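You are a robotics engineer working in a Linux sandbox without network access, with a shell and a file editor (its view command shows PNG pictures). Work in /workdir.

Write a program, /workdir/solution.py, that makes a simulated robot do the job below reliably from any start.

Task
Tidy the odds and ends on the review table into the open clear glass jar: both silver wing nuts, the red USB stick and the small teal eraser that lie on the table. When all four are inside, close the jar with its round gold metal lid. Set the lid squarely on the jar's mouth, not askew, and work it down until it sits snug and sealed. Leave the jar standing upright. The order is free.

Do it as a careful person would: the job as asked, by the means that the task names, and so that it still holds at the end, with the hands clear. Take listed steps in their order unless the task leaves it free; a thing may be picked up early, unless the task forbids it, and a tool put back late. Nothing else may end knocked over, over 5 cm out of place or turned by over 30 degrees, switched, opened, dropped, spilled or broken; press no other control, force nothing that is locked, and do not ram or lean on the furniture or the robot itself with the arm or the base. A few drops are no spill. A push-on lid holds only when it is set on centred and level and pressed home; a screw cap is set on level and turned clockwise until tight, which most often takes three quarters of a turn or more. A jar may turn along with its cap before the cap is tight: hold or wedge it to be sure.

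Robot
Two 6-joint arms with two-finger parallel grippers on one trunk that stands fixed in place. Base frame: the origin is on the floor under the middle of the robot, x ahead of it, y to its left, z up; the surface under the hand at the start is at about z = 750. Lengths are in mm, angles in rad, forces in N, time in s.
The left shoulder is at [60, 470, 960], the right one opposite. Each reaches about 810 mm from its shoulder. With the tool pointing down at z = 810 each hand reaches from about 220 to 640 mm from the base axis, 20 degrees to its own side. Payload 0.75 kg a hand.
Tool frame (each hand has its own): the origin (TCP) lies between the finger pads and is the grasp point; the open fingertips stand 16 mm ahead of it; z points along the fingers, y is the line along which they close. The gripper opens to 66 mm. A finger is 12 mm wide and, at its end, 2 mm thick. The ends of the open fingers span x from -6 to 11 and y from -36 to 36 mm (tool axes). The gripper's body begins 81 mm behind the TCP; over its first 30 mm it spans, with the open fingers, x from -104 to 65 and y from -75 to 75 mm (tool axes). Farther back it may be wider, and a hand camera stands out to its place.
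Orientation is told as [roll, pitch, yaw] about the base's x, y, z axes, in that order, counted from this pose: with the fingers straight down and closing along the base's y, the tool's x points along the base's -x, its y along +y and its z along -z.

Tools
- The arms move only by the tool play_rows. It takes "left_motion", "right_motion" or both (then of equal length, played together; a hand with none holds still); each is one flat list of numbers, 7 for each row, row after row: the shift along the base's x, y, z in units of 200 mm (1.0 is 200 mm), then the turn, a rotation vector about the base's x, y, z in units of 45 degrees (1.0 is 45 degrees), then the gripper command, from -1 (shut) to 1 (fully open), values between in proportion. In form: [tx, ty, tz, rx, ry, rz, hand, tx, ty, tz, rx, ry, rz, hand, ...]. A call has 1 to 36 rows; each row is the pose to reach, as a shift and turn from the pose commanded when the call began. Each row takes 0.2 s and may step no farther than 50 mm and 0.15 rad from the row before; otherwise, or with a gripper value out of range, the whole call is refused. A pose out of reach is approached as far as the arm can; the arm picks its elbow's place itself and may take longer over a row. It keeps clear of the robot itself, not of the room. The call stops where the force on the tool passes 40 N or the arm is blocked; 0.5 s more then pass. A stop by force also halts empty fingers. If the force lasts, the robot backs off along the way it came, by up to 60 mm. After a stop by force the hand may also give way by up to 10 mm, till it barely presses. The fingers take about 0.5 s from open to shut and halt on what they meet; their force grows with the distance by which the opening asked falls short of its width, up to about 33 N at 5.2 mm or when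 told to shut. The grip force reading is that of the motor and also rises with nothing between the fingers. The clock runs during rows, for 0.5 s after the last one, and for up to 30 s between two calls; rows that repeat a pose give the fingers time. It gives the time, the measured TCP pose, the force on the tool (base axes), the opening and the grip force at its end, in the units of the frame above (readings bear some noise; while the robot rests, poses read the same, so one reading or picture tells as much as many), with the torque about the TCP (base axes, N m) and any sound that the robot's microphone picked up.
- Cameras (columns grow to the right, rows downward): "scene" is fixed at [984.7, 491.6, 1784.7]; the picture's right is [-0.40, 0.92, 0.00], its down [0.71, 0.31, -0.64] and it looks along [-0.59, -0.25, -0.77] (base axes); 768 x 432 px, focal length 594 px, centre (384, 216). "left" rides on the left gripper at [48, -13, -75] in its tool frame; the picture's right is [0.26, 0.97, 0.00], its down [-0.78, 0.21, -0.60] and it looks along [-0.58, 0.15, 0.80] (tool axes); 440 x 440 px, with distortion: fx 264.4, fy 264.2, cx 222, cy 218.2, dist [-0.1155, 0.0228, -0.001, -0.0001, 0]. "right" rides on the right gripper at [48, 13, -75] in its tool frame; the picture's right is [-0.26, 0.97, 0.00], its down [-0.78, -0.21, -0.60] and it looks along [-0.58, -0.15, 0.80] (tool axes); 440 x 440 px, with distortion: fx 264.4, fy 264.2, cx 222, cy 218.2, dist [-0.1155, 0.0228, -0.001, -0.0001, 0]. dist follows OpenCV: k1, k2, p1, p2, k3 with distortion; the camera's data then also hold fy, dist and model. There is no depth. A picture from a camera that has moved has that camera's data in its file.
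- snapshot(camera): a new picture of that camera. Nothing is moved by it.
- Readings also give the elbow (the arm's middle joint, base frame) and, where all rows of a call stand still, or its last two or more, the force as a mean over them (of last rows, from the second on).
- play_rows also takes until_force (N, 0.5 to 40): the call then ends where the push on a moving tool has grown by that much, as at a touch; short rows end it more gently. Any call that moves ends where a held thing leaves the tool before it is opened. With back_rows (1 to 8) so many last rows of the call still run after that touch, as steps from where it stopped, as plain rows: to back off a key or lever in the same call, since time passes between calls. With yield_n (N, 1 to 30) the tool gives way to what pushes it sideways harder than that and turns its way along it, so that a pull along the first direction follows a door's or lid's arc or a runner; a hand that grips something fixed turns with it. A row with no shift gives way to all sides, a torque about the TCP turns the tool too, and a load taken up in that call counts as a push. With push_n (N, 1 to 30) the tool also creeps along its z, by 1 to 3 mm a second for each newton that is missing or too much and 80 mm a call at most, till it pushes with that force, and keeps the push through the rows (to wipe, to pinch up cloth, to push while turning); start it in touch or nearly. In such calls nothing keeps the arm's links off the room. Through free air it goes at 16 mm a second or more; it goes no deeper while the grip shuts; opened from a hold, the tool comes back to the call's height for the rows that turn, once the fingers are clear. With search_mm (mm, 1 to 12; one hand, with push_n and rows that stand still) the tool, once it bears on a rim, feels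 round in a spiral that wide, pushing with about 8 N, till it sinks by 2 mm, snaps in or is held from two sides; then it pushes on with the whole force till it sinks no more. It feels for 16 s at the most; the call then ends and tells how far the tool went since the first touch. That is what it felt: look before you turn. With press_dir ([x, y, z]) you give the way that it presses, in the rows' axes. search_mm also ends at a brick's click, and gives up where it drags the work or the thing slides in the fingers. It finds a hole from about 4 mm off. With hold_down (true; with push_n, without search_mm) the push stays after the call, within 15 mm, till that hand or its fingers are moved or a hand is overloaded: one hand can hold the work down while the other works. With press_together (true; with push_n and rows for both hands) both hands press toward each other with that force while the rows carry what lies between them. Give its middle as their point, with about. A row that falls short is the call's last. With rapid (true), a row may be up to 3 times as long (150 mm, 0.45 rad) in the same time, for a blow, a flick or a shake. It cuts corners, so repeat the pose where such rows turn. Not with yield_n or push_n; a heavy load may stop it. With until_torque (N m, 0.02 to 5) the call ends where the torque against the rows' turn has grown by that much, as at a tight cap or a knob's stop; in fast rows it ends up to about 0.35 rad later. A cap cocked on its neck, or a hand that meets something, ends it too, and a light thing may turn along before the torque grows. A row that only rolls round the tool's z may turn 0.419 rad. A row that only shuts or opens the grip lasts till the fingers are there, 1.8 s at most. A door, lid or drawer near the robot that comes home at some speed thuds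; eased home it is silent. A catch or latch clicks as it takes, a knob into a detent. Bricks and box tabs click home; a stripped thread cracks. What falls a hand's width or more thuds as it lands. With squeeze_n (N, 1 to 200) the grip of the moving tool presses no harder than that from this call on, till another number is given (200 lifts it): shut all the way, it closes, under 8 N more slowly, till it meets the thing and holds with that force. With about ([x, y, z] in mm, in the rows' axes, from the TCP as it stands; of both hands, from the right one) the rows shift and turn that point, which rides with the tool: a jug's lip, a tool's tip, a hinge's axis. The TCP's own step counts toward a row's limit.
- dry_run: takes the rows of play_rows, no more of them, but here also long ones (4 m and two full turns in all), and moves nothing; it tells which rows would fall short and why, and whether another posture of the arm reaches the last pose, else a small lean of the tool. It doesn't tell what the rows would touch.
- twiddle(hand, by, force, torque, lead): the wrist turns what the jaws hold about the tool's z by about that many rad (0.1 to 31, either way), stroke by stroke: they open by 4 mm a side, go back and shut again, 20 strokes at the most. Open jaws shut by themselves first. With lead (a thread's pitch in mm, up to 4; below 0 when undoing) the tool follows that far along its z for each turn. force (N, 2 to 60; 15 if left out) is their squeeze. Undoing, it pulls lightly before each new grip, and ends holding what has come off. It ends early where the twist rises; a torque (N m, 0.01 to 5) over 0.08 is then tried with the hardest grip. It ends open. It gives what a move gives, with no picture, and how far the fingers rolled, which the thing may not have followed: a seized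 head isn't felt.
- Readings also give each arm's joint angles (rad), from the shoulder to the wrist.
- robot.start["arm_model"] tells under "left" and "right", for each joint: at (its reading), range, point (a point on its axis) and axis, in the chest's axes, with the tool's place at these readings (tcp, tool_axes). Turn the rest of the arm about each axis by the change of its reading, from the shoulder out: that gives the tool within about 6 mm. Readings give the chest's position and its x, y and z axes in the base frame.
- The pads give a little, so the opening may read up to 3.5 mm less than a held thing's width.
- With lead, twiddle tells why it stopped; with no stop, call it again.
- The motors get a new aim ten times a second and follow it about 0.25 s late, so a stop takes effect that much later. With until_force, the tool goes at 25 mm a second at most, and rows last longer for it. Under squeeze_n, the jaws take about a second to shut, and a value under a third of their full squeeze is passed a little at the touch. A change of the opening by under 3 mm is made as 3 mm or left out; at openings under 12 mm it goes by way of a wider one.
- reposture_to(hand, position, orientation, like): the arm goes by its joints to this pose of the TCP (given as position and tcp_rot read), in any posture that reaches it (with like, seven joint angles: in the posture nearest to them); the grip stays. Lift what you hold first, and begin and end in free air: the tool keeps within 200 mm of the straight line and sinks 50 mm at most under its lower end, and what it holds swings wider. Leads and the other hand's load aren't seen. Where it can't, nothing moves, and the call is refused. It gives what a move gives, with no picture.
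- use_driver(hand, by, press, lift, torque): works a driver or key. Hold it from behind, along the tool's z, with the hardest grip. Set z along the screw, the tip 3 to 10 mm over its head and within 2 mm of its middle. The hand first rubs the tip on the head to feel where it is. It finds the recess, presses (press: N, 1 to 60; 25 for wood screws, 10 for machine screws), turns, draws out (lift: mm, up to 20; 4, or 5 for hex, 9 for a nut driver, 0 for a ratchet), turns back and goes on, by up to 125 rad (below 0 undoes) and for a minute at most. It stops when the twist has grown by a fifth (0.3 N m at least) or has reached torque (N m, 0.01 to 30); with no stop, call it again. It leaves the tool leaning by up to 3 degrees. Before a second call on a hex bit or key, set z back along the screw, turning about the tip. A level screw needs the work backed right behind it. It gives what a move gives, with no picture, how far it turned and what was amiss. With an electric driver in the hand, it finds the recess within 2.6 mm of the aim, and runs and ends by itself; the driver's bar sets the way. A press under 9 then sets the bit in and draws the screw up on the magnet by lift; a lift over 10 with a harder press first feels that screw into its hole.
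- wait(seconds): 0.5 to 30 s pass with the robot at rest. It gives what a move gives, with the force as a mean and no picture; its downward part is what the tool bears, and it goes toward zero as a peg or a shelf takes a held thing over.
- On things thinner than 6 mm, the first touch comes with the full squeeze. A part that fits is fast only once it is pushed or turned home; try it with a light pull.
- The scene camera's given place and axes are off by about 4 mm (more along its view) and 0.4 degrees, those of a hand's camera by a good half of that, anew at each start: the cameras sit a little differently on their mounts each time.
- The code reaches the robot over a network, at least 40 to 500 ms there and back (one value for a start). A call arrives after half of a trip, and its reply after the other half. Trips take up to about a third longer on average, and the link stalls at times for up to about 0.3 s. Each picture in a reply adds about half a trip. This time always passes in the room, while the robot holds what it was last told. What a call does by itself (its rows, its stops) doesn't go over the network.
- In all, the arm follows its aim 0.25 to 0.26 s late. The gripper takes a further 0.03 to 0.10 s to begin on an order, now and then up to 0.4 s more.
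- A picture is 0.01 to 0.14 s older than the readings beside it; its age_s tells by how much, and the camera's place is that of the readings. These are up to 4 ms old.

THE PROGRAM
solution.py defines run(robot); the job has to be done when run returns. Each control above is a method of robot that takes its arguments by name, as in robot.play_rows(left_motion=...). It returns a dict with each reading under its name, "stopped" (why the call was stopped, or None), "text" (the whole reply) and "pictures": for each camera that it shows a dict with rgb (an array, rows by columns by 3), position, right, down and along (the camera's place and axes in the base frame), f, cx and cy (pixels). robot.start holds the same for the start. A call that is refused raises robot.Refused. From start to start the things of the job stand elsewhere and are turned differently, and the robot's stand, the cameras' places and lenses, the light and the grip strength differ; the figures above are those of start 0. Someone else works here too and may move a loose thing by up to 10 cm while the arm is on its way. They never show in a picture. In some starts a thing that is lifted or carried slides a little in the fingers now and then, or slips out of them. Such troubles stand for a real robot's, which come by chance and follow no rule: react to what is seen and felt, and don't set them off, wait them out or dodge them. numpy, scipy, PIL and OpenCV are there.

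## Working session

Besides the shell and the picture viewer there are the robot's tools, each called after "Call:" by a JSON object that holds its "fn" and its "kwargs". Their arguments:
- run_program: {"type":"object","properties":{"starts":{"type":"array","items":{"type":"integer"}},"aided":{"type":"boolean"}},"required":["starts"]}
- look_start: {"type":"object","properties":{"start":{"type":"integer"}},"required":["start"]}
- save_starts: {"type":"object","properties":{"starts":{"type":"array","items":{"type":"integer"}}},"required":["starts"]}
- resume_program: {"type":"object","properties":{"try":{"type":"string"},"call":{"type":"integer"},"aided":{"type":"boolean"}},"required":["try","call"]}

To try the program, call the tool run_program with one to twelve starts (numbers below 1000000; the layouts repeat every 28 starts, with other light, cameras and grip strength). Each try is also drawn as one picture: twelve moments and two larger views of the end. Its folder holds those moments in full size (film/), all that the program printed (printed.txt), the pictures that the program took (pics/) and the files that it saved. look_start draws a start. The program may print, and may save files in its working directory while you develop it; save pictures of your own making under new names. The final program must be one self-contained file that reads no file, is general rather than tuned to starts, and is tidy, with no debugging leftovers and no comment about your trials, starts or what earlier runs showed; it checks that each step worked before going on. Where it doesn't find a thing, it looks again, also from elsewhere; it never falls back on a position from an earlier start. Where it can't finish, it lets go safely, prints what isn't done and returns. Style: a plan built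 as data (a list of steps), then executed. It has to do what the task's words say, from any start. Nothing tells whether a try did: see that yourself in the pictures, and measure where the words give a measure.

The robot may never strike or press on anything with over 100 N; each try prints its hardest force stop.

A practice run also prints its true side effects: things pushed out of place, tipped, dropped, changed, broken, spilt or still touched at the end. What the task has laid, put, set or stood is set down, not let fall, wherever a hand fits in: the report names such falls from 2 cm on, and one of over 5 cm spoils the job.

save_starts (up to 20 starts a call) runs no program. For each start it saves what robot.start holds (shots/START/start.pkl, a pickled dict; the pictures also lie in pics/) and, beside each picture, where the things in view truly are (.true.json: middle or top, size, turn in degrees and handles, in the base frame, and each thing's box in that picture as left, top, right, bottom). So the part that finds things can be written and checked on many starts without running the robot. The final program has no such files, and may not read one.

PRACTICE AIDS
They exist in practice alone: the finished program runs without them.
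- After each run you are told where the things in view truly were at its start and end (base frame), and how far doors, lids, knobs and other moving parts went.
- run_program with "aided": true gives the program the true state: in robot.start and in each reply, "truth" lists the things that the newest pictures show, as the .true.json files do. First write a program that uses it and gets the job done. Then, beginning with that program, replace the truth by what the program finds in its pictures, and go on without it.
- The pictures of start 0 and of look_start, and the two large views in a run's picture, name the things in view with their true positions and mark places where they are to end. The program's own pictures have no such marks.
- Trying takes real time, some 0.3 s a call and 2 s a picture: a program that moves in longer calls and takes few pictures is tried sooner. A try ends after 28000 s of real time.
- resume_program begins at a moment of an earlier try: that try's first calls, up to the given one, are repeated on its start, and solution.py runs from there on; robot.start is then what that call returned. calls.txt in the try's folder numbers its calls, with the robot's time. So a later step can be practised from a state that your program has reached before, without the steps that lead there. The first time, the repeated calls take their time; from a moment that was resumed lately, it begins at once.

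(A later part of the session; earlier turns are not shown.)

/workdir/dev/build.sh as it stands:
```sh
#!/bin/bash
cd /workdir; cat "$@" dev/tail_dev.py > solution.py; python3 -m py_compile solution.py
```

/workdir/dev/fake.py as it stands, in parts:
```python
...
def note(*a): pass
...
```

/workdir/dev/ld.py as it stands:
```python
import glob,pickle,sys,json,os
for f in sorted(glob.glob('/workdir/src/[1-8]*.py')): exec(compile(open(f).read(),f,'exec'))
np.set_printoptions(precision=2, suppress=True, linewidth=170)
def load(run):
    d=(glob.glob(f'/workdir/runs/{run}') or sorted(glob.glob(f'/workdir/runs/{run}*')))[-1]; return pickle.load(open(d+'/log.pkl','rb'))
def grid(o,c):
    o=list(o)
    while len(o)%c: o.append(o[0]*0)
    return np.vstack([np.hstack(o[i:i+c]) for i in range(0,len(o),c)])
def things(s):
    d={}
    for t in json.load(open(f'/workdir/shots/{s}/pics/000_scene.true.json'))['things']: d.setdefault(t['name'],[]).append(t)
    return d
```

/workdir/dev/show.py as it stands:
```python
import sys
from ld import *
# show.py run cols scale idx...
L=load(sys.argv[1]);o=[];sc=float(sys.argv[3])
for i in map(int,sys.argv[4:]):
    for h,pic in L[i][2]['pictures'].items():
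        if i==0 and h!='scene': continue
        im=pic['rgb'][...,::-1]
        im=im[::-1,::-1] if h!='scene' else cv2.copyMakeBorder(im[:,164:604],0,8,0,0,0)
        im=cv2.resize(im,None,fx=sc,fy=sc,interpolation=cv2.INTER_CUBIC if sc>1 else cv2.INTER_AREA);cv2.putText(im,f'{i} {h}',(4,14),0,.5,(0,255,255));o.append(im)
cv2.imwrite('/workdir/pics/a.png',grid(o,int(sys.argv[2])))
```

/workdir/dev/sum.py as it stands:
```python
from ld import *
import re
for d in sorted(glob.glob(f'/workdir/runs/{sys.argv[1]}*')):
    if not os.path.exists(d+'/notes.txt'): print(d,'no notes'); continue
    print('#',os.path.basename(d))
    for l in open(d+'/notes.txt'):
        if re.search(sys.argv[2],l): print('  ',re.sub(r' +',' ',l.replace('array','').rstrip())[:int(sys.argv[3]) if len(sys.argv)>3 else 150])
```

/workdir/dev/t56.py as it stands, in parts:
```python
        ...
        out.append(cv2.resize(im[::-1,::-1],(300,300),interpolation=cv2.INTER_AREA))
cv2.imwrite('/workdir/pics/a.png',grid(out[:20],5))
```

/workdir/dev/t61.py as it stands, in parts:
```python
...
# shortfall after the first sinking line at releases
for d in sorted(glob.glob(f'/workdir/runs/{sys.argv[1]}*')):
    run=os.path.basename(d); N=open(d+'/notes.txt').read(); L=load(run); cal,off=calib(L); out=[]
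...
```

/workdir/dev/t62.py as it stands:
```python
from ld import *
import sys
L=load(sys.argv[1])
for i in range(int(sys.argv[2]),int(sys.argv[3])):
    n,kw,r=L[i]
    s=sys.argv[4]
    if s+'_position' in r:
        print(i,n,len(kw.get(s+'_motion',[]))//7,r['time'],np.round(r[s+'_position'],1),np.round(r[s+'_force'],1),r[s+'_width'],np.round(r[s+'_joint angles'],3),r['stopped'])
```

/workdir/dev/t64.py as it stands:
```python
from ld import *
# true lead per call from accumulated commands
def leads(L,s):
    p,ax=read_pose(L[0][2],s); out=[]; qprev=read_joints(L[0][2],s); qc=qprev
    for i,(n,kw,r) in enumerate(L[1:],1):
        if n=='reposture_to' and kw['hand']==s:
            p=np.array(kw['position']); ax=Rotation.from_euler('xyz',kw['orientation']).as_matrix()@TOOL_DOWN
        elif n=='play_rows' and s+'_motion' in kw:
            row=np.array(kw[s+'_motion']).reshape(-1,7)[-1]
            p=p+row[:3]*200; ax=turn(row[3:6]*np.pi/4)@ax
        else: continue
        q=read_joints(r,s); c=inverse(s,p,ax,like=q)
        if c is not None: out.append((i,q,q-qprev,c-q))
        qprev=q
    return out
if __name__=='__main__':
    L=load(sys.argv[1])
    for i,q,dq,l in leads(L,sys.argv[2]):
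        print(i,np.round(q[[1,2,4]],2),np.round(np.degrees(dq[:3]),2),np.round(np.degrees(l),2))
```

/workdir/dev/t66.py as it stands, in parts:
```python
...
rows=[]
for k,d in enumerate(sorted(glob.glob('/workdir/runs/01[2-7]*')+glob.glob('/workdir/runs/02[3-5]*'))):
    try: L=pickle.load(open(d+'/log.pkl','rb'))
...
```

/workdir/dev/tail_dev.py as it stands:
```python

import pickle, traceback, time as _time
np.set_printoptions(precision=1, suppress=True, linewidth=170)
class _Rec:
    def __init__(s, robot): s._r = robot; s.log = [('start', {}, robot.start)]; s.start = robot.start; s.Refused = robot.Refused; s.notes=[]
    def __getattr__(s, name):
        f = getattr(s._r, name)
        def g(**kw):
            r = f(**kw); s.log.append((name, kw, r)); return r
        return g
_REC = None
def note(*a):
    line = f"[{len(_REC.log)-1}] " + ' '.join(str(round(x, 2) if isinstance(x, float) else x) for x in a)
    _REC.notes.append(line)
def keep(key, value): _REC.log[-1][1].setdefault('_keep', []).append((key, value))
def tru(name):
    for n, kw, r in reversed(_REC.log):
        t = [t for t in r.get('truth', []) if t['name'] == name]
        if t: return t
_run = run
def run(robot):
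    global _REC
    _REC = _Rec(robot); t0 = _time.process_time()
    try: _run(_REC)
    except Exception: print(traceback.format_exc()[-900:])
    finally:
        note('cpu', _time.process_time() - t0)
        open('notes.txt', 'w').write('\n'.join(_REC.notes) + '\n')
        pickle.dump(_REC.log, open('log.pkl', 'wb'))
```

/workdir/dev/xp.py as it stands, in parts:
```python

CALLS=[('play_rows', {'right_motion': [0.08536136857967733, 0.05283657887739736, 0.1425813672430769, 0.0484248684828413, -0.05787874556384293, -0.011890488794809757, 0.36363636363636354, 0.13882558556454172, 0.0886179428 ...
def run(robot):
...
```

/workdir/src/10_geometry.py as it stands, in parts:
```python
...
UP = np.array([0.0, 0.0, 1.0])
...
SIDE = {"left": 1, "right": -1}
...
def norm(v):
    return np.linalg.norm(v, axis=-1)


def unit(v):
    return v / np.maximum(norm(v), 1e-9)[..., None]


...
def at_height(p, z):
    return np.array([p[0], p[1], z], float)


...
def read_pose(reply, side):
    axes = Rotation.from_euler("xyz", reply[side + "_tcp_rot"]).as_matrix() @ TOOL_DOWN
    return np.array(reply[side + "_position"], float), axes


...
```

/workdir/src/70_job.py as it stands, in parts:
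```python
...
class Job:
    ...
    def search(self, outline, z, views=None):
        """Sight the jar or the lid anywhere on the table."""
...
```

```bash
cd /workdir/dev; python3 sum.py 028 'lid in |lid grip|lid down|snap|!!' 110 | grep -v '==' ; echo; grep -B6 -A3 '!!' ../runs/028_start106/notes.txt | cut -c1-150; python3 t62.py 028_start106 84 100 left
```

```text
# 028_start106
   [107] !! the wing nut catches on the jar's rim
   [179] lid in [ 2.2 -1.7 -0.6] 44.8 [104.6 104.1 98.7 106.4 140. 115.9] 33.63 right
   [180] lid grip [ 3.3 -2.5 -0.7] 24.5
   [189] lid down [-1.2 1.6 -0.9] 24.5
   [202] push 3 [-10.5 -13.9 7.8] [-1.6 -1.9 0.2] snap
# 028_start107
   [147] lid in [1.3 0.9 3.1] 44.9 [ 91.4 110.2 121.9 104.6 96.2 82. ] 31.92 right
   [148] lid grip [1.8 1.2 3.3] 24.4
   [158] lid down [-0.2 0. 1.9] 24.4
   [172] !! the right hand doesn't get to [ 460. -118. 896.]
   [195] push 3 [6.9 6.7 5.8] [-1. -0.6 0.7] snap
# 028_start108
   [138] lid in [-0.5 2.1 1.2] 45.0 [115.9 121.6 77.4 98.7 83. 98.1] 31.51 right
   [139] lid grip [0. 2.7 1.4] 24.4
   [152] lid down [-0.1 -0.6 -0.7] 24.4
   [165] push 3 [11.8 11.9 13.8] [-1. 0. -0.] snap
# 028_start109
   [129] lid in [-0.8 -0.5 -0.7] 44.9 [ 85.2 96. 71.2 124.4 88.8 124.4] 28.79 right
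   [130] lid grip [ 0.1 0.1 -1.5] 24.5
   [143] lid down [-0.7 -0.9 -2.5] 24.5
   [157] push 3 [ 4.6 -3.2 10. ] [0.4 0.3 1.9] snap
# 028_start110
   [128] lid in [-1.2 0.2 -1.1] 44.7 [116.7 119.9 78.6 115.2 98.6 111.2] 39.8 right
   [129] lid grip [ 0.6 -1.2 -0.3] 24.2
   [136] lid down [-1. -0.1 0.7] 24.2
   [151] push 3 [-5.1 6.3 11.6] [-2.8 0.7 0.9] snap
# 028_start111
   [135] lid in [-1.5 -0.7 -2.8] 44.9 [ 98.9 103.8 88.8 91.4 65.1 76.9] 40.7 right
   [136] lid grip [-0.9 -0.3 -2.6] 24.8
   [157] lid down [-0.3 0.2 -1. ] 24.4
   [174] push 3 [1.1 1.7 5. ] [-3.3 1.8 1.6] snap
# 028_start112
   [123] !! the left hand doesn't get to [462. 24. 876.]
   [148] lid in [-3.6 -0.5 -4.6] 45.1 [104. 96.8 87.3 70.7 70.7 71.2] 33.58 right
   [149] lid in [ 1.7 -0.2 0.9] 45.1 [104. 94.9 87.3 70.7 70.7 76.9] 33.58 right
   [150] lid grip [2.2 0. 2.2] 24.5
   [162] lid down [-0.8 0.8 0.8] 24.5
   [186] push 3 [-13.1 13.6 2.9] [-1. 0.4 0.9] snap
# 028_start113
   [146] lid in [-0.6 -0.4 -0.5] 44.8 [108.6 108.7 97.5 113.7 83.6 106.6] 33.04 right
   [147] lid grip [ 0.2 -0. -0.6] 24.4
   [155] lid down [-0.6 0.2 1.8] 24.4
   [168] push 3 [-0.8 -1.7 11.5] [-0.9 -1.3 0.1] snap
# 028_start114
   [32] !! the pictures of the jar and the lid don't agree
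   [180] lid in [-0.2 1. 1.1] 44.8 [106.6 89.9 94.2 106.6 115.7 90.2] 33.7 right
   [181] lid grip [0.3 1.4 1.2] 24.1
   [197] lid down [ 1.3 -1.2 -0.9] 23.8
   [215] push 3 [-7. -6.8 6.6] [ 1.7 -1.4 0.3] snap
# 028_start115
   [143] lid in [-2.6 -0.4 -2.4] 45.0 [ 95.2 104.4 97.5 114.4 111.6 89.7] 40.9 right
   [144] lid in [-1. 1.1 -0.7] 45.0 [ 95.2 100.1 97.5 114.4 111.6 89.7] 40.9 right
   [145] lid grip [ 0.8 0.1 -0. ] 24.4
   [153] lid down [ 0.2 -0.8 -0.8] 24.4
   [188] push 3 [-3.6 3.9 5.8] [-1.1 -0.3 0.8] snap
# 028_start116
   [139] lid in [-0.3 0.5 -1.7] 44.9 [ 92. 97.9 86.6 105.9 75.5 96. ] 35.86 right
   [140] lid grip [ 0.1 0.6 -1.8] 24.6
   [150] lid down [ 0.1 0. -0.5] 24.6
   [163] push 3 [-4.8 -7.5 10.2] [-2.2 -1.6 0.6] snap
# 028_start117
   [131] lid in [-1.8 -0.1 -1.7] 45.1 [107.6 126.1 115.2 98.7 106.6 99.4] 33.26 right
   [132] lid grip [-0.9 0.5 -2.2] 24.4
   [143] lid down [-0.1 -0.2 -0.4] 24.4
   [158] push 3 [ 2.6 -2.5 13.8] [-1.9 -1.2 1.9] snap

[73] scene wing nut [(array([440.2, 244.4]), 0.91, 1.12), (array([552.8,  97.2]), 0.84, 1.05), (array([685.2, -59.8]), 0.77, 0.81)]
[75] near wing nut [440.2 244.4] [(array([435.7, 246. ]), 282, 0.88, 0.28, 0.1, 1, 1), (array([394., 392.]), 36, 0.65, 0.18, 0.96, 1, 0)]
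[78] near wing nut [435.7 246. ] [(array([436.3, 247. ]), 96, 0.82, 0.31, 0.19, 1, 1)]
[86] grip left True [-2.6  2.  -1.8] 11.5 bank 0.0
[89] jar [ 0.  -0.2  0. ] left 0.93 0.81
[96] release [-0.2  2.9  6. ] 11.5 [ 6.7 -7.3 -8.3]
[107] !! the wing nut catches on the jar's rim
[107] == put one wing nut into the jar
[109] scene wing nut [(array([439.2, 244.4]), 0.9, 1.13), (array([552.8,  97.2]), 0.84, 1.05), (array([685.2, -59.8]), 0.77, 0.81)]
[111] near wing nut [439.2 244.4] [(array([434.9, 247.2]), 96, 0.87, 0.28, 0.09, 1, 1), (array([547.3, 104.4]), 186, 0.84, 0.2, 0.17, 1, 1)]
84 play_rows 2 174.8 [441.1 238.1 793.4] [-3.4  2.8 -3.6] 33.6 [ 0.53  0.56  0.    1.69  0.05  0.88 -0.91] None
85 play_rows 6 176.7 [437.9 240.9 767.1] [ 2.9 -2.4  8.2] 33.6 [ 0.53  0.61  0.    1.71  0.05  0.82 -0.91] None
86 play_rows 4 178.3 [438.6 241.3 767. ] [ 1.8 -2.3  8.1] 11.5 [ 0.53  0.61  0.    1.71  0.05  0.81 -0.91] None
87 play_rows 7 180.3 [442.  240.  821.5] [ 0.4 -0.3 -9. ] 11.5 [ 0.52  0.51  0.    1.67  0.05  0.95 -0.91] None
88 play_rows 15 184.0 [390.2 -20.  931.2] [-10.8  16.8  -1.3] 11.5 [0.97 0.65 0.   1.06 0.02 1.1  0.04] None
90 play_rows 4 186.0 [418.7 -55.3 887.8] [-5.1  6.1  1.4] 11.5 [0.96 0.8  0.   0.96 0.06 0.94 0.01] None
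91 play_rows 2 187.0 [415.2 -52.7 873.9] [ 7.2 -8.7  3.8] 11.5 [0.96 0.8  0.   1.01 0.05 0.9  0.02] None
92 play_rows 2 188.1 [416.7 -58.4 885.2] [-10.2  14.5  -2.2] 11.5 [0.96 0.8  0.   0.98 0.05 0.91 0.02] None
93 play_rows 2 189.1 [416.1 -57.6 883.3] [ 1.  -2.7  2.9] 11.5 [0.96 0.8  0.   0.98 0.05 0.91 0.02] None
94 play_rows 2 190.1 [414.8 -54.7 879. ] [  9.1 -13.2  -2.2] 11.5 [0.96 0.8  0.   0.99 0.04 0.92 0.02] None
95 play_rows 2 191.2 [415.2 -56.2 879.7] [ 3.4 -5.9 -4.3] 11.5 [0.96 0.8  0.   0.99 0.06 0.91 0.01] None
96 play_rows 7 193.2 [416.6 -53.1 844.1] [ 1.6 -3.   5.5] 11.5 [0.96 0.83 0.   1.06 0.04 0.81 0.02] None
97 play_rows 6 195.1 [418.8 -61.3 894.6] [ 1.1  0.6 -8.3] 11.5 [0.97 0.81 0.   0.93 0.04 0.95 0.02] None
98 play_rows 16 198.9 [430.8 241.3 810.4] [ 2.4 -1.8  5.5] 11.5 [ 0.52  0.51  0.    1.71  0.09  0.93 -0.95] None
99 play_rows 3 200.1 [438.1 244.5 782.5] [-9.1  6.5  5.4] 11.5 [ 0.52  0.58  0.    1.71  0.05  0.86 -0.91] None
```

```bash
cd /workdir/dev; cat > t67.py <<'E'
from t64 import *
L=load(sys.argv[1]); s=sys.argv[2]
for i,q,dq,l in leads(L,s):
    if int(sys.argv[3])<=i<=int(sys.argv[4]): print(i,np.round(q[[1,2,4]],2),'dq',np.round(np.degrees(dq),1),'lead',np.round(np.degrees(l),1),L[i][2][s+'_position'])
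E
python3 t67.py 028_start112 left 116 129;  python3 t67.py 028_start107 right 165 180; sed -n '/square the lid/,$p' ../runs/028_start107/notes.txt | cut -c1-130
```

```text
117 [-0.59  0.77  1.11] dq [-0.1  7.  -3.   0.5 -7.3 -0.1] lead [-0.3  1.  -2.   0.9  0.2 -0.6] [461.3, 17.7, 885.4]
118 [-0.59  0.79  1.07] dq [ 0.   0.3  0.8 -0.4 -2.2  0.2] lead [-0.1  1.3 -1.7  1.1  0.7 -0.8] [462.9, 14.6, 879.6]
119 [-0.57  0.77  1.09] dq [ 0.   1.  -0.9  0.2  1.  -0.3] lead [-0.1  0.7 -1.7  1.2  0.6 -0.7] [462.9, 15.5, 874.1]
120 [-0.58  0.77  1.09] dq [ 0.  -0.5 -0.3  0.2  0.2  0. ] lead [-0.1 -2.2 -0.9  1.2 -0.1 -0.6] [464.6, 15.1, 881.1]
121 [-0.59  0.78  1.08] dq [ 0.  -0.5  0.7  0.1 -0.9 -0. ] lead [-0.4 -1.8 -0.8  1.   0.1 -0.6] [465.1, 14.8, 882.6]
122 [-0.57  0.79  1.07] dq [-0.1  0.8  0.9 -0.2 -0.  -0. ] lead [-0.3  0.7 -1.3  1.   0.6 -0.5] [460.3, 17.4, 868.2]
123 [-0.59  0.77  1.08] dq [ 0.1 -0.7 -1.2 -0.1  0.5  0.1] lead [-0.2 -1.6 -1.9  1.2  0.6 -0.6] [464.3, 14.6, 882.8]
124 [-0.72  0.8   1.24] dq [-0.  -7.9  1.8  0.2  9.1 -0.1] lead [-0.4 -2.1 -0.2  1.   0.4 -0.5] [443.4, 38.1, 945.2]
126 [-0.6   0.79  1.09] dq [ 0.1  7.3 -0.9  0.1 -8.7 -0.1] lead [-0.2  0.8 -1.5  0.9  0.6 -0.6] [462.7, 18.7, 883.6]
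127 [-0.59  0.79  1.08] dq [-0.1  0.6  0.1 -0.  -0.7  0. ] lead [-0.4  1.1 -2.   0.7  0.7 -0.4] [462.7, 17.3, 877.3]
128 [-0.53  0.85  0.96] dq [ 0.   3.1  3.6 -0.  -6.7  0.1] lead [-0.2  1.2 -1.6  0.7  0.6 -0.6] [462.7, 17.7, 829.1]
129 [-0.53  0.85  0.96] dq [ 0.   0.1 -0.1 -0.  -0.1  0. ] lead [-0.2  1.2 -1.6  0.7  0.6 -0.6] [463.0, 17.5, 828.9]
166 [-0.81  1.02  1.27] dq [  0.2  12.9 -22.1   0.5  28.3  -0.3] lead [ 0.  -0.3 -0.6  0.1  0.1 -0.1] [454.0, -126.1, 921.9]
167 [-0.77  1.04  1.21] dq [-0.   2.1  1.6 -0.1 -3.4  0. ] lead [-0.2 -0.1 -0.  -0.  -0.4 -0. ] [455.9, -124.6, 895.2]
168 [-0.76  1.02  1.21] dq [-0.1  0.8 -1.1 -0.1 -0.2  0.1] lead [-0.2 -0.4 -0.4  0.1 -0.3 -0.1] [460.8, -122.5, 894.0]
169 [-0.77  1.03  1.22] dq [-0.3 -0.5  0.1  0.3  0.2 -0.4] lead [-0.  -3.1  0.3 -0.  -0.2  0.1] [461.3, -124.4, 897.7]
170 [-0.77  1.04  1.21] dq [-0.  -0.   0.9 -0.  -0.4 -0.1] lead [ 0.2 -0.2  0.  -0.2 -0.2  0.5] [459.2, -126.6, 893.2]
171 [-0.77  1.04  1.21] dq [ 0.2  0.2 -0.1 -0.2 -0.1  0.8] lead [ 0.3 -0.1 -1.3 -0.2  0.2  0.1] [459.2, -125.4, 892.2]
172 [-0.77  1.02  1.22] dq [ 0.3  0.1 -1.3 -0.2  0.8  0.1] lead [ 0.1 -0.7 -0.6  0.2 -0.1 -0.5] [460.6, -121.3, 898.7]
173 [-1.06  1.4   0.78] dq [ -0.3 -16.7  21.8   0.2 -25.1  -0.8] lead [-0.1 -2.5  0.3  0.1 -0.5 -0. ] [451.4, -127.9, 946.1]
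175 [-0.81  1.04  1.26] dq [  0.1  14.  -20.8   0.1  27.2   0.6] lead [ 0.1 -0.1 -1.   0.1  0.5 -0. ] [454.1, -128.7, 916.7]
176 [-0.77  1.03  1.22] dq [-0.   2.5 -0.  -0.  -2.3 -0.4] lead [-0.1 -0.2 -0.7 -0.  -0.3  0. ] [458.3, -125.1, 894.2]
177 [-0.76  1.03  1.22] dq [-0.   0.2 -0.5 -0.1 -0.   0. ] lead [ 0.1 -0.4 -0.3  0.  -0.6  0.2] [460.3, -124.0, 894.6]
178 [-0.76  1.06  1.17] dq [-0.   0.4  1.9  0.1 -2.4  0.1] lead [ 0.2 -0.3  0.1  0.1 -0.1  0.2] [459.1, -124.7, 882.0]
179 [-0.78  1.06  1.18] dq [ 0.1 -1.2  0.3  0.1  0.6  0.1] lead [ 0.1 -2.8  0.2  0.  -0.   0.1] [457.1, -125.1, 891.0]
180 [-0.75  1.05  1.19] dq [-0.1  1.4 -0.5 -0.1  0.2 -0. ] lead [-0.  -0.2 -0.8  0.  -0.1  0. ] [458.0, -125.8, 881.0]
[161] == square the lid in the jar's mouth
[165] lid right [-1.1 -1.1  2.3] [-4.8  6.  -0.3] 0.98 0.58 1.0
[165] jar under (array([ 0.4, -0. ,  0. ]), np.float64(1.0), np.float64(0.36))
[172] !! the right hand doesn't get to [ 460. -118.  896.]
[172] == square the lid in the jar's mouth
[174] lid right [-1.7 -0.9  1.7] [-4.9  5.9 -0.3] 0.94 0.61 1.0
[174] jar under (array([-0.3,  0.1,  0. ]), np.float64(0.69), np.float64(0.44))
[179] draw [-0.8 -0.6] 36.59 5.94 
[180] draw [-0.8 -0.6] 36.33 -4.11 
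[181] draw [-0.8 -0.6] 26.88 -2.7 
[182] draw [-0.8 -0.6] 26.02 -4.2 
[185] lid right [ 0.8  0.5 -2.3] [ 0.5 -0.4  0. ] 0.99 0.71 1.0
[185] == press the lid home
[193] free [3.6 2.5 5.9] [0.2 0.1 5.7]
[194] push 3 [2.8 3.3 4.3] [-0.6 -0.4  1.5] 
[195] push 3 [6.9 6.7 5.8] [-1.  -0.6  0.7] snap
[198] lid right [ 0.2  0.4 -3.4] [ 0.5 -0.3  0. ] 0.98 0.72 1.0
[198] == take the hands clear
[199] cpu 26.44
```

```bash
cd /workdir/dev; cat > ends.py <<'E'
from ld import *
import re
o=[]
for d in sorted(glob.glob(f'/workdir/runs/{sys.argv[1]}*')):
    L=pickle.load(open(d+'/log.pkl','rb')); N=open(d+'/notes.txt').read()
    a=int(re.findall(r'\[(\d+)\] jar \[',N)[-1]); b=int(re.findall(r'\[(\d+)\] lid (?:left|right)',N)[-1])
    for i in (a,b):
        im=list(L[i][2]['pictures'].values())[0]['rgb'][::-1,::-1,::-1]
        im=np.ascontiguousarray(im[220:440,115:325]); cv2.putText(im,d.split('start')[-1],(4,14),0,.5,(0,255,255)); o.append(im)
cv2.imwrite('/workdir/pics/a.png',grid(o,6))
E
python3 ends.py 028
```

```text
(no output)
```

View /workdir/pics/a.png

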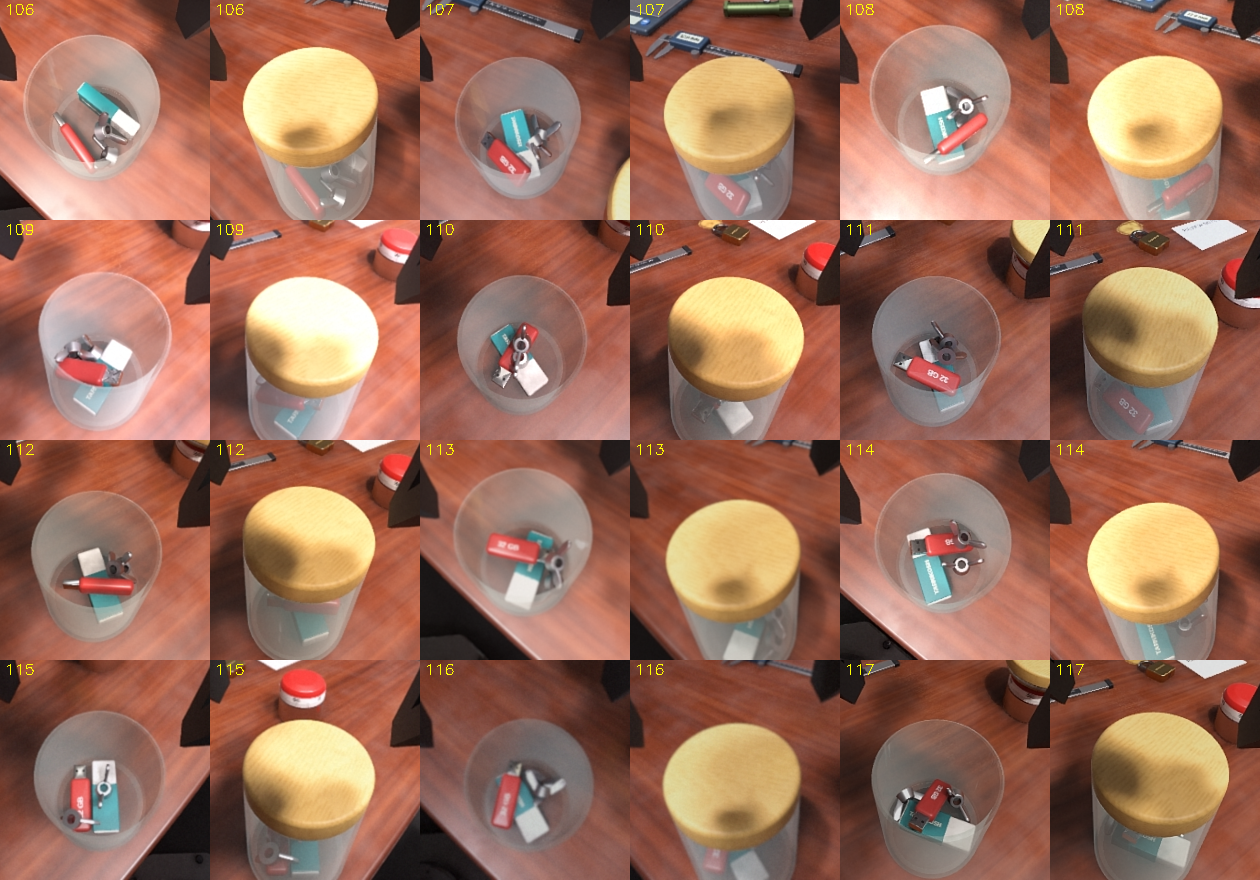

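```bash
cd /workdir/dev; cat > t68.py <<'E'
from ld import *
import re
for d in sorted(glob.glob('/workdir/runs/01[2-7]*')+glob.glob('/workdir/runs/02[358]*')):
    if not os.path.exists(d+'/notes.txt'): continue
    N=open(d+'/notes.txt').read()
    H=[np.array(h.split(),float) for h in re.findall(r'\] hold \[([^\]]*)\]',N)]
    if H: print(os.path.basename(d)[:14].replace('start',''),' '.join(f'{h[2]:.0f}' for h in H),'| x',' '.join(f'{h[0]:.0f}' for h in H),'| wipes',N.count('draw')//4,'w',re.findall(r'lid down \[[^\]]*\] (\S+)',N))
E
python3 t68.py
```

```text
013_45 49 49 | x 3 3 | wipes 0 w ['24.9']
013_46 48 48 | x 2 2 | wipes 0 w ['25.1']
013_47 42 49 48 | x 2 2 2 | wipes 0 w ['24.3']
013_48 50 49 | x 1 1 | wipes 0 w ['25.0']
014_46 45 52 52 | x 2 3 3 | wipes 0 w ['23.9']
014_48 41 45 62 47 51 42 41 | x 2 2 2 2 2 2 2 | wipes 0 w ['24.4']
014_49 44 46 46 | x 4 2 2 | wipes 0 w ['24.2']
014_50 44 45 44 | x 3 3 3 | wipes 0 w ['24.5']
016_51 44 51 47 50 48 | x 3 3 3 3 3 | wipes 0 w ['24.2']
016_52 48 48 | x 2 2 | wipes 0 w ['24.1']
016_54 44 49 45 52 45 | x 2 1 1 1 1 | wipes 0 w ['24.1']
016_55 45 45 | x 3 4 | wipes 0 w ['24.5']
016_57 44 44 | x 5 5 | wipes 0 w ['24.3']
016_58 45 45 | x 1 2 | wipes 0 w ['24.6']
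017_53 48 46 | x 2 2 | wipes 0 w ['24.4']
017_56 48 47 48 48 | x 2 2 2 2 | wipes 0 w ['24.5']
017_59 49 49 49 | x 4 4 4 | wipes 0 w ['24.4']
017_60 47 47 | x 2 2 | wipes 0 w ['24.3']
023_16 46 52 51 | x 2 3 3 | wipes 1 w ['24.0']
023_17 46 46 | x 2 1 | wipes 1 w ['24.7']
023_35 45 45 | x 3 2 | wipes 1 w ['24.7']
023_36 45 46 | x 2 2 | wipes 5 w ['24.3']
023_38 47 46 | x 3 3 | wipes 2 w ['24.5']
025_100 51 52 51 51 | x 2 2 1 2 | wipes 0 w ['24.2']
025_102 45 46 | x 3 2 | wipes 0 w ['24.6']
025_103 46 46 | x 4 4 | wipes 0 w ['24.5']
025_104 46 47 48 | x 3 2 2 | wipes 0 w ['24.3']
025_105 47 49 48 | x 2 2 2 | wipes 0 w ['24.1']
028_106 45 44 | x 5 5 | wipes 0 w ['24.5']
028_107 46 46 | x 2 2 | wipes 1 w ['24.4']
028_108 46 45 | x 0 1 | wipes 0 w ['24.4']
028_109 46 46 | x 2 3 | wipes 0 w ['24.5']
028_110 46 46 | x 1 2 | wipes 0 w ['24.2']
028_111 47 49 47 48 | x 2 2 2 2 | wipes 0 w ['24.4']
028_112 44 52 52 | x 4 4 4 | wipes 1 w ['24.5']
028_113 46 46 | x 3 2 | wipes 0 w ['24.4']
028_114 45 48 52 52 | x 1 1 1 1 | wipes 0 w ['23.8']
028_115 45 46 | x 1 1 | wipes 2 w ['24.4']
028_116 46 46 46 | x 2 2 2 | wipes 0 w ['24.6']
028_117 46 48 | x 2 1 | wipes 0 w ['24.4']
```

```bash
cd /workdir/dev; for s in 107 112 115; do echo "# $s"; sed -n '/lid in/,/press the lid/p' ../runs/028_start$s/notes.txt | grep -v '^.* lid right.*0\.8[0-9]$' | sed 's/np.float64//g; s/array//g' | cut -c1-100; done; grep -h -A1 'square the lid' ../runs/02[58]*/notes.txt ../runs/01[67]*/notes.txt | grep '\] lid' | cut -c1-70
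```

```text
# 107
[147] lid in [1.3 0.9 3.1] 44.9 [ 91.4 110.2 121.9 104.6  96.2  82. ] 31.92 right
[148] lid grip [1.8 1.2 3.3] 24.4
[150] hold [  2.1 -11.2  45.5] [ 4.  99.9 -2.5]
[155] hold [  1.9 -11.   45.6] [ 3.7 99.9 -2.7]
[155] below (([4.9, 3.2, 0. ]), (0.93))
[158] lid down [-0.2  0.   1.9] 24.4
[161] == square the lid in the jar's mouth
[165] lid right [-1.1 -1.1  2.3] [-4.8  6.  -0.3] 0.98 0.58 1.0
[165] jar under (([ 0.4, -0. ,  0. ]), (1.0), (0.36))
[172] !! the right hand doesn't get to [ 460. -118.  896.]
[172] == square the lid in the jar's mouth
[174] lid right [-1.7 -0.9  1.7] [-4.9  5.9 -0.3] 0.94 0.61 1.0
[174] jar under (([-0.3,  0.1,  0. ]), (0.69), (0.44))
[179] draw [-0.8 -0.6] 36.59 5.94 
[180] draw [-0.8 -0.6] 36.33 -4.11 
[181] draw [-0.8 -0.6] 26.88 -2.7 
[182] draw [-0.8 -0.6] 26.02 -4.2 
[185] lid right [ 0.8  0.5 -2.3] [ 0.5 -0.4  0. ] 0.99 0.71 1.0
[185] == press the lid home
# 112
[148] lid in [-3.6 -0.5 -4.6] 45.1 [104.   96.8  87.3  70.7  70.7  71.2] 33.58 right
[149] lid in [ 1.7 -0.2  0.9] 45.1 [104.   94.9  87.3  70.7  70.7  76.9] 33.58 right
[150] lid grip [2.2 0.  2.2] 24.5
[152] hold [  3.5 -11.7  44.4] [  1.4 100.   -0.6]
[156] hold [  3.8 -12.9  52.3] [  1.7 100.   -2.1]
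[159] hold [  3.7 -13.   52.2] [  1.9 100.   -1.8]
[159] below (([0.8, 0. , 0. ]), (1.0))
[162] lid down [-0.8  0.8  0.8] 24.5
[165] == square the lid in the jar's mouth
[170] lid left [-5.8 -9.4 -1.6] [-17.   14.3  -1.1] 0.69 0.37 0.9
[170] jar under (([-0. ,  0.3,  0. ]), (1.0), (0.48))
[175] draw [-0.6 -0.8] 36.78 1.92 
[176] draw [-0.6 -0.8] 34.01 7.65 
[177] draw [-0.6 -0.8] 33.14 0.89 
[178] draw [-0.6 -0.8] 25.62 -8.6 
[181] lid left [-0.   0.4 -1.7] [-0.3 -0.2  0. ] 0.98 0.71 1.0
[181] == press the lid home
# 115
[143] lid in [-2.6 -0.4 -2.4] 45.0 [ 95.2 104.4  97.5 114.4 111.6  89.7] 40.9 right
[144] lid in [-1.   1.1 -0.7] 45.0 [ 95.2 100.1  97.5 114.4 111.6  89.7] 40.9 right
[145] lid grip [ 0.8  0.1 -0. ] 24.4
[147] hold [  1.2 -10.6  45.1] [-0.5 99.8 -5.7]
[150] hold [  1.1 -10.4  45.5] [ 0.3 99.9 -5.4]
[150] below (([0.9, 0.3, 0. ]), (1.0))
[153] lid down [ 0.2 -0.8 -0.8] 24.4
[156] == square the lid in the jar's mouth
[161] lid left [-3.4 -6.7  7.3] [-12.7  15.3  -0.8] 0.72 0.37 0.93
[161] jar under (([0.2, 0.5, 0. ]), (0.92), (0.65))
[165] draw [-0.6 -0.8] 38.64 0.7 
[166] draw [-0.6 -0.8] 33.17 6.93 
[167] draw [-0.6 -0.8] 31.63 0.42 
[168] draw [-0.6 -0.8] 23.8 -0.37 
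[171] lid left [-0.7 -2.9  2.2] [-7.   3.4  0.4] 1.0 0.63 1.0
[171] jar under (([0.3, 0.4, 0. ]), (1.0), (0.26))
[177] draw [-0.3 -0.9] 36.35 0.84 
[178] draw [-0.3 -0.9] 35.97 2.03 
[179] draw [-0.3 -0.9] 29.83 -0.37 
[180] draw [-0.3 -0.9] 22.21 -4.16 
[183] lid left [ 0.2 -0.7 -2. ] [-0.7 -0.6  0. ] 0.99 0.71 1.0
[183] == press the lid home
[188] lid left [ 0.6  2.3 -1.9] [-1.  -0.5  0. ] 0.95 0.66 1.0
[164] lid right [ 2.3  2.3 -1.5] [ 1.1 -1.   0. ] 0.97 0.77 1.0
[158] lid left [ 1.4  1.1 -1.4] [-0.8 -0.1  0. ] 0.97 0.73 1.0
[170] lid right [ 2.4  1.9 -2.2] [ 0.4 -0.5  0. ] 0.99 0.73 1.0
[163] lid right [ 1.9  2.2 -1.3] [ 0.5 -0.5  0. ] 0.98 0.75 1.0
[196] lid right [ 2.3  2.3 -1.9] [ 0.7 -0.5  0. ] 0.99 0.77 1.0
[165] lid right [-1.1 -1.1  2.3] [-4.8  6.  -0.3] 0.98 0.58 1.0
[174] lid right [-1.7 -0.9  1.7] [-4.9  5.9 -0.3] 0.94 0.61 1.0
[159] lid right [ 1.4  2.4 -2.4] [ 0.5 -0.6  0. ] 0.98 0.76 1.0
[151] lid left [ 1.9  1.9 -1.8] [-0.5 -0.6  0. ] 0.97 0.75 1.0
[144] lid left [ 2.1  1.1 -1.8] [-0.5 -0.2  0. ] 0.99 0.69 1.0
[165] lid left [ 1.5  0.8 -1.6] [-0.4 -0.4  0. ] 0.98 0.71 1.0
[170] lid left [-5.8 -9.4 -1.6] [-17.   14.3  -1.1] 0.69 0.37 0.9
[162] lid right [ 1.2  2.2 -2.4] [ 0.5 -0.7  0. ] 0.99 0.7 1.0
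[204] lid right [ 2.   2.6 -2.1] [ 0.5 -0.7  0. ] 0.98 0.74 1.0
[161] lid left [-3.4 -6.7  7.3] [-12.7  15.3  -0.8] 0.72 0.37 0.93
[157] lid right [ 2.9  2.2 -2. ] [ 0.8 -0.8  0. ] 0.97 0.69 1.0
[151] lid left [ 1.3  1.2 -1.9] [-0.5 -0.2  0. ] 1.0 0.66 1.0
[177] lid right [ 0.6  0.6 -2.2] [ 0.4 -0.4  0. ] 0.96 0.73 1.0
[163] lid right [ 1.1  2.7 -2.9] [ 0.5 -0.8  0. ] 0.95 0.74 1.0
[166] lid left [ 1.3  1.1 -1.6] [-0.4 -0.2  0. ] 0.95 0.71 1.0
[156] lid left [ 1.1  1.8 -1.8] [-0.5 -0.3  0. ] 1.0 0.71 1.0
[183] lid left [ 0.3  0.3 -2.1] [-0.6 -0.8  0. ] 0.93 0.74 1.0
[159] lid right [ 1.8  0.9 -1.3] [ 0.4 -0.2  0. ] 0.98 0.77 1.0
[162] lid left [ 1.3  1.4 -2. ] [-0.4 -0.7  0. ] 0.99 0.69 1.0
[161] lid left [-0.  -0.6 -2.5] [-0.4 -0.7  0. ] 0.95 0.73 1.0
[159] lid right [ 2.2  2.9 -2.1] [ 1.1 -0.9  0. ] 0.98 0.74 1.0
```

```bash
cd /workdir/dev; cat > t69.py <<'E'
from ld import *
import re
for d in sorted(sum((glob.glob(f'/workdir/runs/{a}*') for a in sys.argv[1:]),[])):
    if not os.path.exists(d+'/notes.txt'): continue
    N=open(d+'/notes.txt').read(); L=pickle.load(open(d+'/log.pkl','rb'))
    m=re.findall(r'\[(\d+)\] lid down \[([^\]]*)\]',N)
    if not m: continue
    b=int(m[0][0]); e=np.array(m[0][1].split(),float); s='right' if 'right_motion' in L[b][1] else 'left'
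    p0,A=read_pose(L[b][2],s); ah=unit(at_height(A[:,2],0)); B=np.array([ah,np.cross(UP,ah),UP])
    t=re.search(r'square the lid[^\n]*\n\[\d+\] lid \w+ \[([^\]]*)\] \[([^\]]*)\]',N)
    H=re.findall(r'\] hold \[([^\]]*)\]',N)[-1].split()
    bl=re.findall(r'below \(array\(\[([^\]]*)\]',N)
    bl=(B@np.array(bl[-1].split(','),float))[:2] if bl else None
    o=B@np.array(t[1].split(),float) if t else np.zeros(3); tl=norm(np.array(t[2].split(),float)) if t else -1
    f=lambda v:' '.join(f'{x:5.1f}' for x in v)
    print(os.path.basename(d).replace('start','').ljust(8),'hz',H[2],'down',f(B@e),'|open',f(B@(read_pose(L[b+1][2],s)[0]-p0+e)),f"w{L[b+1][2][s+'_width']:.0f}",'|back',f(B@(read_pose(L[b+2][2],s)[0]-p0+e)),'|lid',f(o[:2]),f'{tl:4.0f}','|jar',f(bl) if bl is not None else '')
E
python3 t69.py 016 017 025 027 028
```

```text
016_51   hz 47.5 down  -0.8   0.8  -0.5 |open   2.2   1.7   6.7 w32 |back -26.9   1.6   2.9 |lid   0.8   0.1    1 |jar 
016_52   hz 48.2 down  -0.4  -2.1  -2.1 |open   1.1   1.1   2.6 w32 |back -25.6  -0.0   4.9 |lid   2.8   0.8    1 |jar 
016_54   hz 44.9 down  -2.6   0.1  -1.5 |open   1.6  -0.1   3.8 w32 |back -27.3  -0.4   4.6 |lid   1.6  -0.5    0 |jar 
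016_55   hz 44.8 down   0.3  -0.5   1.4 |open   0.8  -0.7   2.2 w32 |back -26.1  -1.3   8.2 |lid   2.1   0.3    1 |jar 
016_57   hz 44.5 down  -1.1  -0.0   0.6 |open   1.3   0.8   3.3 w32 |back -26.2  -2.5   7.0 |lid   0.4  -0.1    1 |jar 
016_58   hz 45.1 down  -0.1   1.2   1.0 |open   1.8   0.4   4.7 w32 |back -26.3   0.6   6.8 |lid   1.9  -0.6    0 |jar 
017_53   hz 46.2 down  -0.4   0.7  -0.4 |open   2.6   0.7   4.5 w32 |back -25.9   0.7   6.7 |lid   1.9  -0.1    1 |jar 
017_56   hz 48.5 down  -1.0   0.6  -1.0 |open   1.6   0.5   4.0 w32 |back -26.2   1.0   5.7 |lid  -0.5  -0.4    1 |jar 
017_59   hz 48.7 down  -1.7  -1.6   0.6 |open   1.5   2.0   4.8 w32 |back -24.7  -2.4   5.4 |lid   0.0   0.0   -1 |jar 
017_60   hz 47.3 down   0.2   1.6   0.3 |open   1.7   0.2   4.6 w32 |back -26.6  -2.3   4.2 |lid   3.6   0.2    1 |jar 
025_100  hz 51. down  -1.4   0.4  -1.7 |open   2.5  -0.1   8.4 w32 |back -27.6   0.2   3.6 |lid   2.3   0.7    1 |jar   5.4  -0.2
025_102  hz 45.9 down  -0.6   0.3  -2.1 |open   1.5   0.6   4.5 w33 |back -25.2  -1.1   6.0 |lid   3.3   0.0    1 |jar   0.1  -0.5
025_103  hz 46. down   0.5  -1.0  -0.7 |open   3.3   0.3   5.1 w33 |back -25.9  -1.6   5.4 |lid   1.7  -0.6    1 |jar   0.3  -0.3
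025_104  hz 47.5 down  -1.0  -0.6   0.1 |open   0.1   1.1   1.7 w32 |back -25.0  -2.6   7.4 |lid   3.0  -0.3    1 |jar   0.8   0.1
025_105  hz 48.3 down  -1.2   0.9  -1.2 |open   1.2   0.0   6.9 w32 |back -25.2   1.1   4.6 |lid   2.9  -0.2    1 |jar   0.3  -0.5
027_101  hz 57.1 down   0.2  -0.5   2.0 |open   1.9   0.1   5.3 w22 |back -25.8  -2.0   7.6 |lid   0.9   0.0    1 |jar  -0.4  -0.7
028_106  hz 44.4 down   0.6   1.9  -0.9 |open   1.2  -0.7   4.3 w32 |back -25.7   0.6   8.2 |lid   3.2  -0.5    1 |jar  -0.0   0.2
028_107  hz 45.6 down  -0.1   0.1   1.9 |open   2.3  -0.8   8.1 w32 |back -26.7   1.8   7.2 |lid  -1.6   0.0    8 |jar   5.7  -1.2
028_108  hz 45.3 down  -0.5  -0.3  -0.7 |open   0.7   1.0   5.4 w32 |back -25.3   0.8   6.0 |lid   2.8   0.4    1 |jar   4.1  -0.6
028_109  hz 46.3 down  -1.1  -0.0  -2.5 |open   1.5   1.0  -0.3 w32 |back -25.4  -1.4   6.0 |lid   2.7  -0.3    1 |jar   5.0  -0.8
028_110  hz 46.1 down  -0.6   0.8   0.7 |open   3.3  -0.6   7.8 w32 |back -26.4  -0.0   6.3 |lid   2.1  -1.2    1 |jar  -0.7   0.0
028_111  hz 47.8 down  -0.0   0.4  -1.0 |open   3.2  -0.8   5.3 w33 |back -25.8  -0.6   6.7 |lid   1.6  -0.7    1 |jar  -0.0  -0.3
028_112  hz 52.2 down   0.2   1.1   0.8 |open   1.0   0.3   4.1 w32 |back -26.9   0.4   6.2 |lid -11.0  -0.8   22 |jar   0.5  -0.6
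028_113  hz 46.3 down  -0.2   0.6   1.8 |open   2.8  -0.2   6.8 w32 |back -26.9  -3.3   7.1 |lid   2.5   0.5    1 |jar   0.6  -0.1
028_114  hz 51.6 down  -0.0  -1.8  -0.9 |open   1.3  -2.3   2.3 w32 |back -27.2   0.5   4.6 |lid   3.3   0.2    1 |jar   0.4   0.5
028_115  hz 45.5 down  -0.6  -0.6  -0.8 |open   0.1  -0.8   2.5 w32 |back -25.3   1.8   3.7 |lid  -7.5  -0.4   20 |jar   0.7  -0.6
028_116  hz 46.5 down   0.1  -0.1  -0.5 |open   2.4   0.1   6.0 w33 |back -26.1  -1.9   5.1 |lid   3.6  -0.7    1 |jar   0.6   1.0
028_117  hz 47.7 down  -0.2  -0.1  -0.4 |open   2.2  -0.3   5.7 w33 |back -27.0  -0.8   5.7 |lid   1.8  -0.2    1 |jar  -0.5   0.5
```

```bash
cd /workdir/dev; cat > mkreplay.py <<'E'
# mkreplay.py RUN FROM TO SIDE CHUNK -> xp.py (replays calls in chunks with pictures in between)
from ld import *
L=load(sys.argv[1]); a,b,s,c=int(sys.argv[2]),int(sys.argv[3]),sys.argv[4],int(sys.argv[5])
calls=[]
for n,kw,r in L[a+1:b+1]:
    R=np.array(kw[s+'_motion']).reshape(-1,7); base=np.zeros(7)
    for k in range(0,len(R),c):
        part=R[k:k+c].copy(); part[:,:6]-=base[:6]; base=R[k:k+c][-1]
        calls.append(part.ravel().tolist())
open('xp.py','w').write(f'''
CALLS={calls!r}
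def run(robot):
    for rows in [None]+CALLS:
        if rows: robot.play_rows({s}_motion=rows)
        r=robot.snapshot(camera={s!r})
        note(r[{s!r}+'_position'],r[{s!r}+'_width'],[(t['name'][:3],t['centre'],t.get('tilt')) for t in r.get('truth',[]) if t['name'] in ('lid','glass storage jar')])
''')
E
python3 mkreplay.py 028_start115 153 156 right 3; cd ..; dev/build.sh src/[1-8]*.py dev/xp.py
```

```text
(no output)
```

Call:
{"fn": "resume_program", "kwargs": {"try": "028_start115", "call": 153, "aided": true}}

```text
start 115: the program ran to its end; ended at 342 s after 1 calls; force stops 0; side effects: parts jar/cap is still touched; picture: runs/029_start115/film.png
truly, at the start (base frame, mm): wing nut middle [451.0, 167.0, 760.0], turned -40.0 degrees; glass storage jar middle [341.0, 7.0, 797.0], turned -32.0 degrees; wing nut middle [462.0, 241.0, 760.0], turned 102.0 degrees; usb stick middle [354.0, 345.0, 754.0], turned -73.0 degrees; eraser middle [392.0, -350.0, 756.0], turned -3.0 degrees; lid middle [470.0, -120.0, 825.0], turned -90.0 degrees; dial middle [470.0, -120.0, 798.0], turned to 0.0 degrees (shut 0.0, open 355.0); kitchen timer middle [470.0, -120.0, 767.0], turned -90.0 degrees
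truly, at the end (base frame, mm): wing nut middle [342.0, 1.0, 776.0], turned -57.0 degrees; glass storage jar middle [341.0, 7.0, 797.0], turned -32.0 degrees; wing nut middle [341.0, 35.0, 770.0], turned 36.0 degrees; usb stick middle [354.0, 19.0, 759.0], turned -41.0 degrees; eraser middle [340.0, 2.0, 761.0], turned -42.0 degrees; lid middle [342.0, 8.0, 858.0], turned -70.0 degrees; dial middle [470.0, -120.0, 798.0], turned to 0.0 degrees (shut 0.0, open 355.0); kitchen timer middle [470.0, -120.0, 767.0], turned -90.0 degrees; padlock middle [640.0, -100.0, 757.0], turned -70.0 degrees; digital calliper middle [624.0, 99.0, 754.0], turned -90.0 degrees; calliper slider middle [633.0, 156.0, 757.0], slid to 12.0 (shut 0.0, open 145.0); index card middle [625.0, -230.0, 751.0], turned -87.0 degrees; tare button middle [644.0, 254.0, 768.0], slid to -0.0 (shut 0.0, open 2.0)
truly, parts that move: dial turns from 0 (shut) to 355 (open) degrees: 0 at the start, 0 to 0 on the way, 0 at the end; calliper slider slides from 0 (shut) to 145 (open) mm: 12 at the start, 12 to 12 on the way, 12 at the end; ink pad lid turns from 0 (shut) to 150 (open) degrees: -0 at the start, -0 to -0 on the way, -0 at the end; torch button slides from 0 (shut) to 2 (open) mm: -0 at the start, -0 to -0 on the way, -0 at the end; tare button slides from 0 (shut) to 2 (open) mm: -0 at the start, -0 to -0 on the way, -0 at the end; scale power button slides from 0 (shut) to 2 (open) mm: -0 at the start, -0 to -0 on the way, -0 at the end; small carton lid turns from 0 (shut) to 150 (open) degrees: -0 at the start, -0 to -0 on the way, -0 at the end
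Traceback (most recent call last):
  File "solution.py", line 1679, in run
    try: _run(_REC)
         ~~~~^^^^^^
  File "solution.py", line 1655, in run
    note(r['right'+'_position'],r['right'+'_width'],[(t['name'][:3],t['centre'],t.get('tilt')) for t in r.get('truth',[]) if t['name'] in ('lid','glass storage jar')])
         ~^^^^^^^^^^^^^^^^^^^^^
KeyError: 'right_position'
```

```bash
cd /workdir/dev; cut -c1-150 ../runs/029_start115/notes.txt; python3 show.py 029_start115 4 0.72 1 3 7 9 11 13 15 17
```

```text
[1] cpu 0.02Traceback (most recent call last):
  File "/workdir/dev/show.py", line 6, in <module>
    for h,pic in L[i][2]['pictures'].items():
                 ~^^^
IndexError: list index out of range
```

View /workdir/pics/a.png

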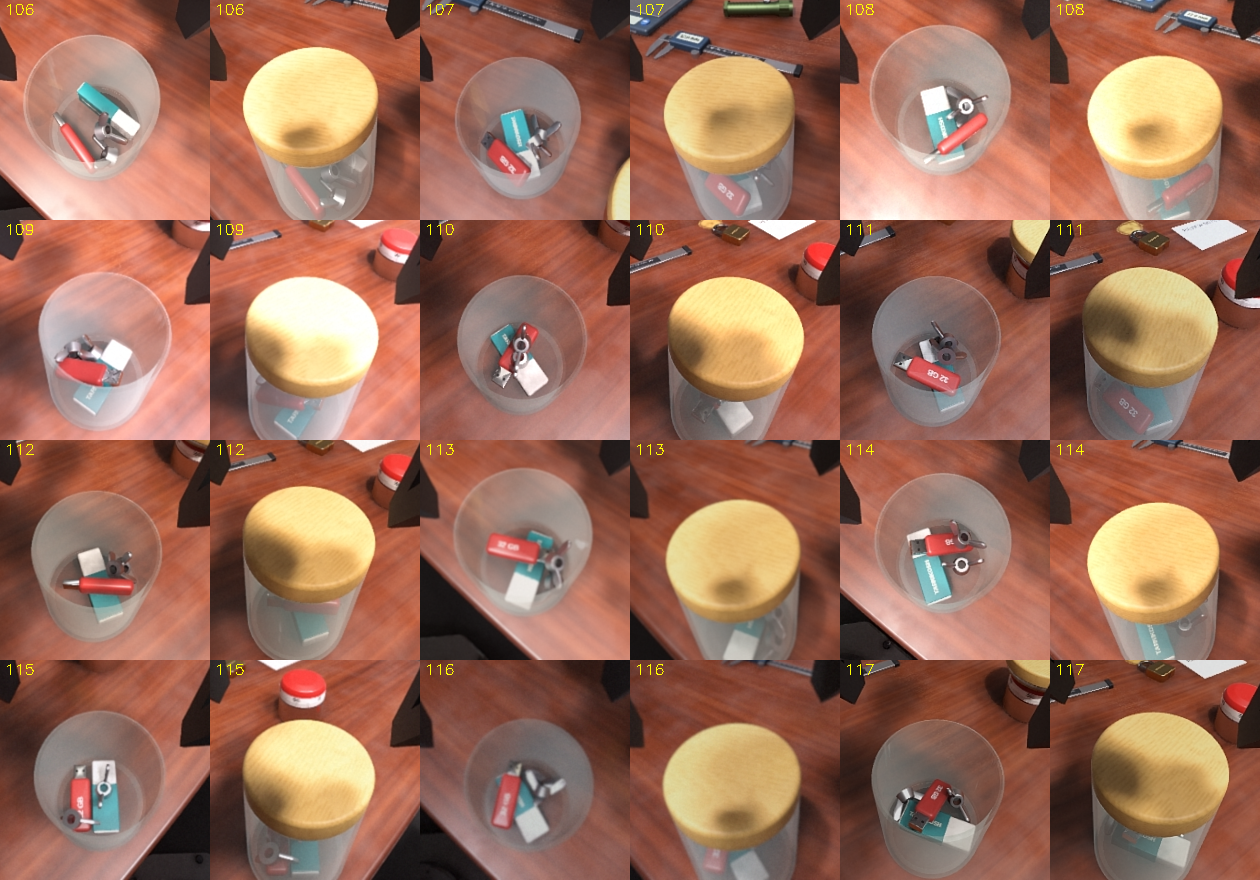

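```bash
cd /workdir/dev; python3 - <<'E'
s=open('mkreplay.py').read()
s=s.replace("        if rows: robot.play_rows({s}_motion=rows)\n","        m=robot.play_rows({s}_motion=rows) if rows else robot.start\n").replace("note(r[{s!r}+'_position'],r[{s!r}+'_width']","note(m[{s!r}+'_position'],m[{s!r}+'_width']")
open('mkreplay.py','w').write(s)
E
python3 mkreplay.py 028_start115 153 156 right 3; cd ..; dev/build.sh src/[1-8]*.py dev/xp.py
```

```text
(no output)
```

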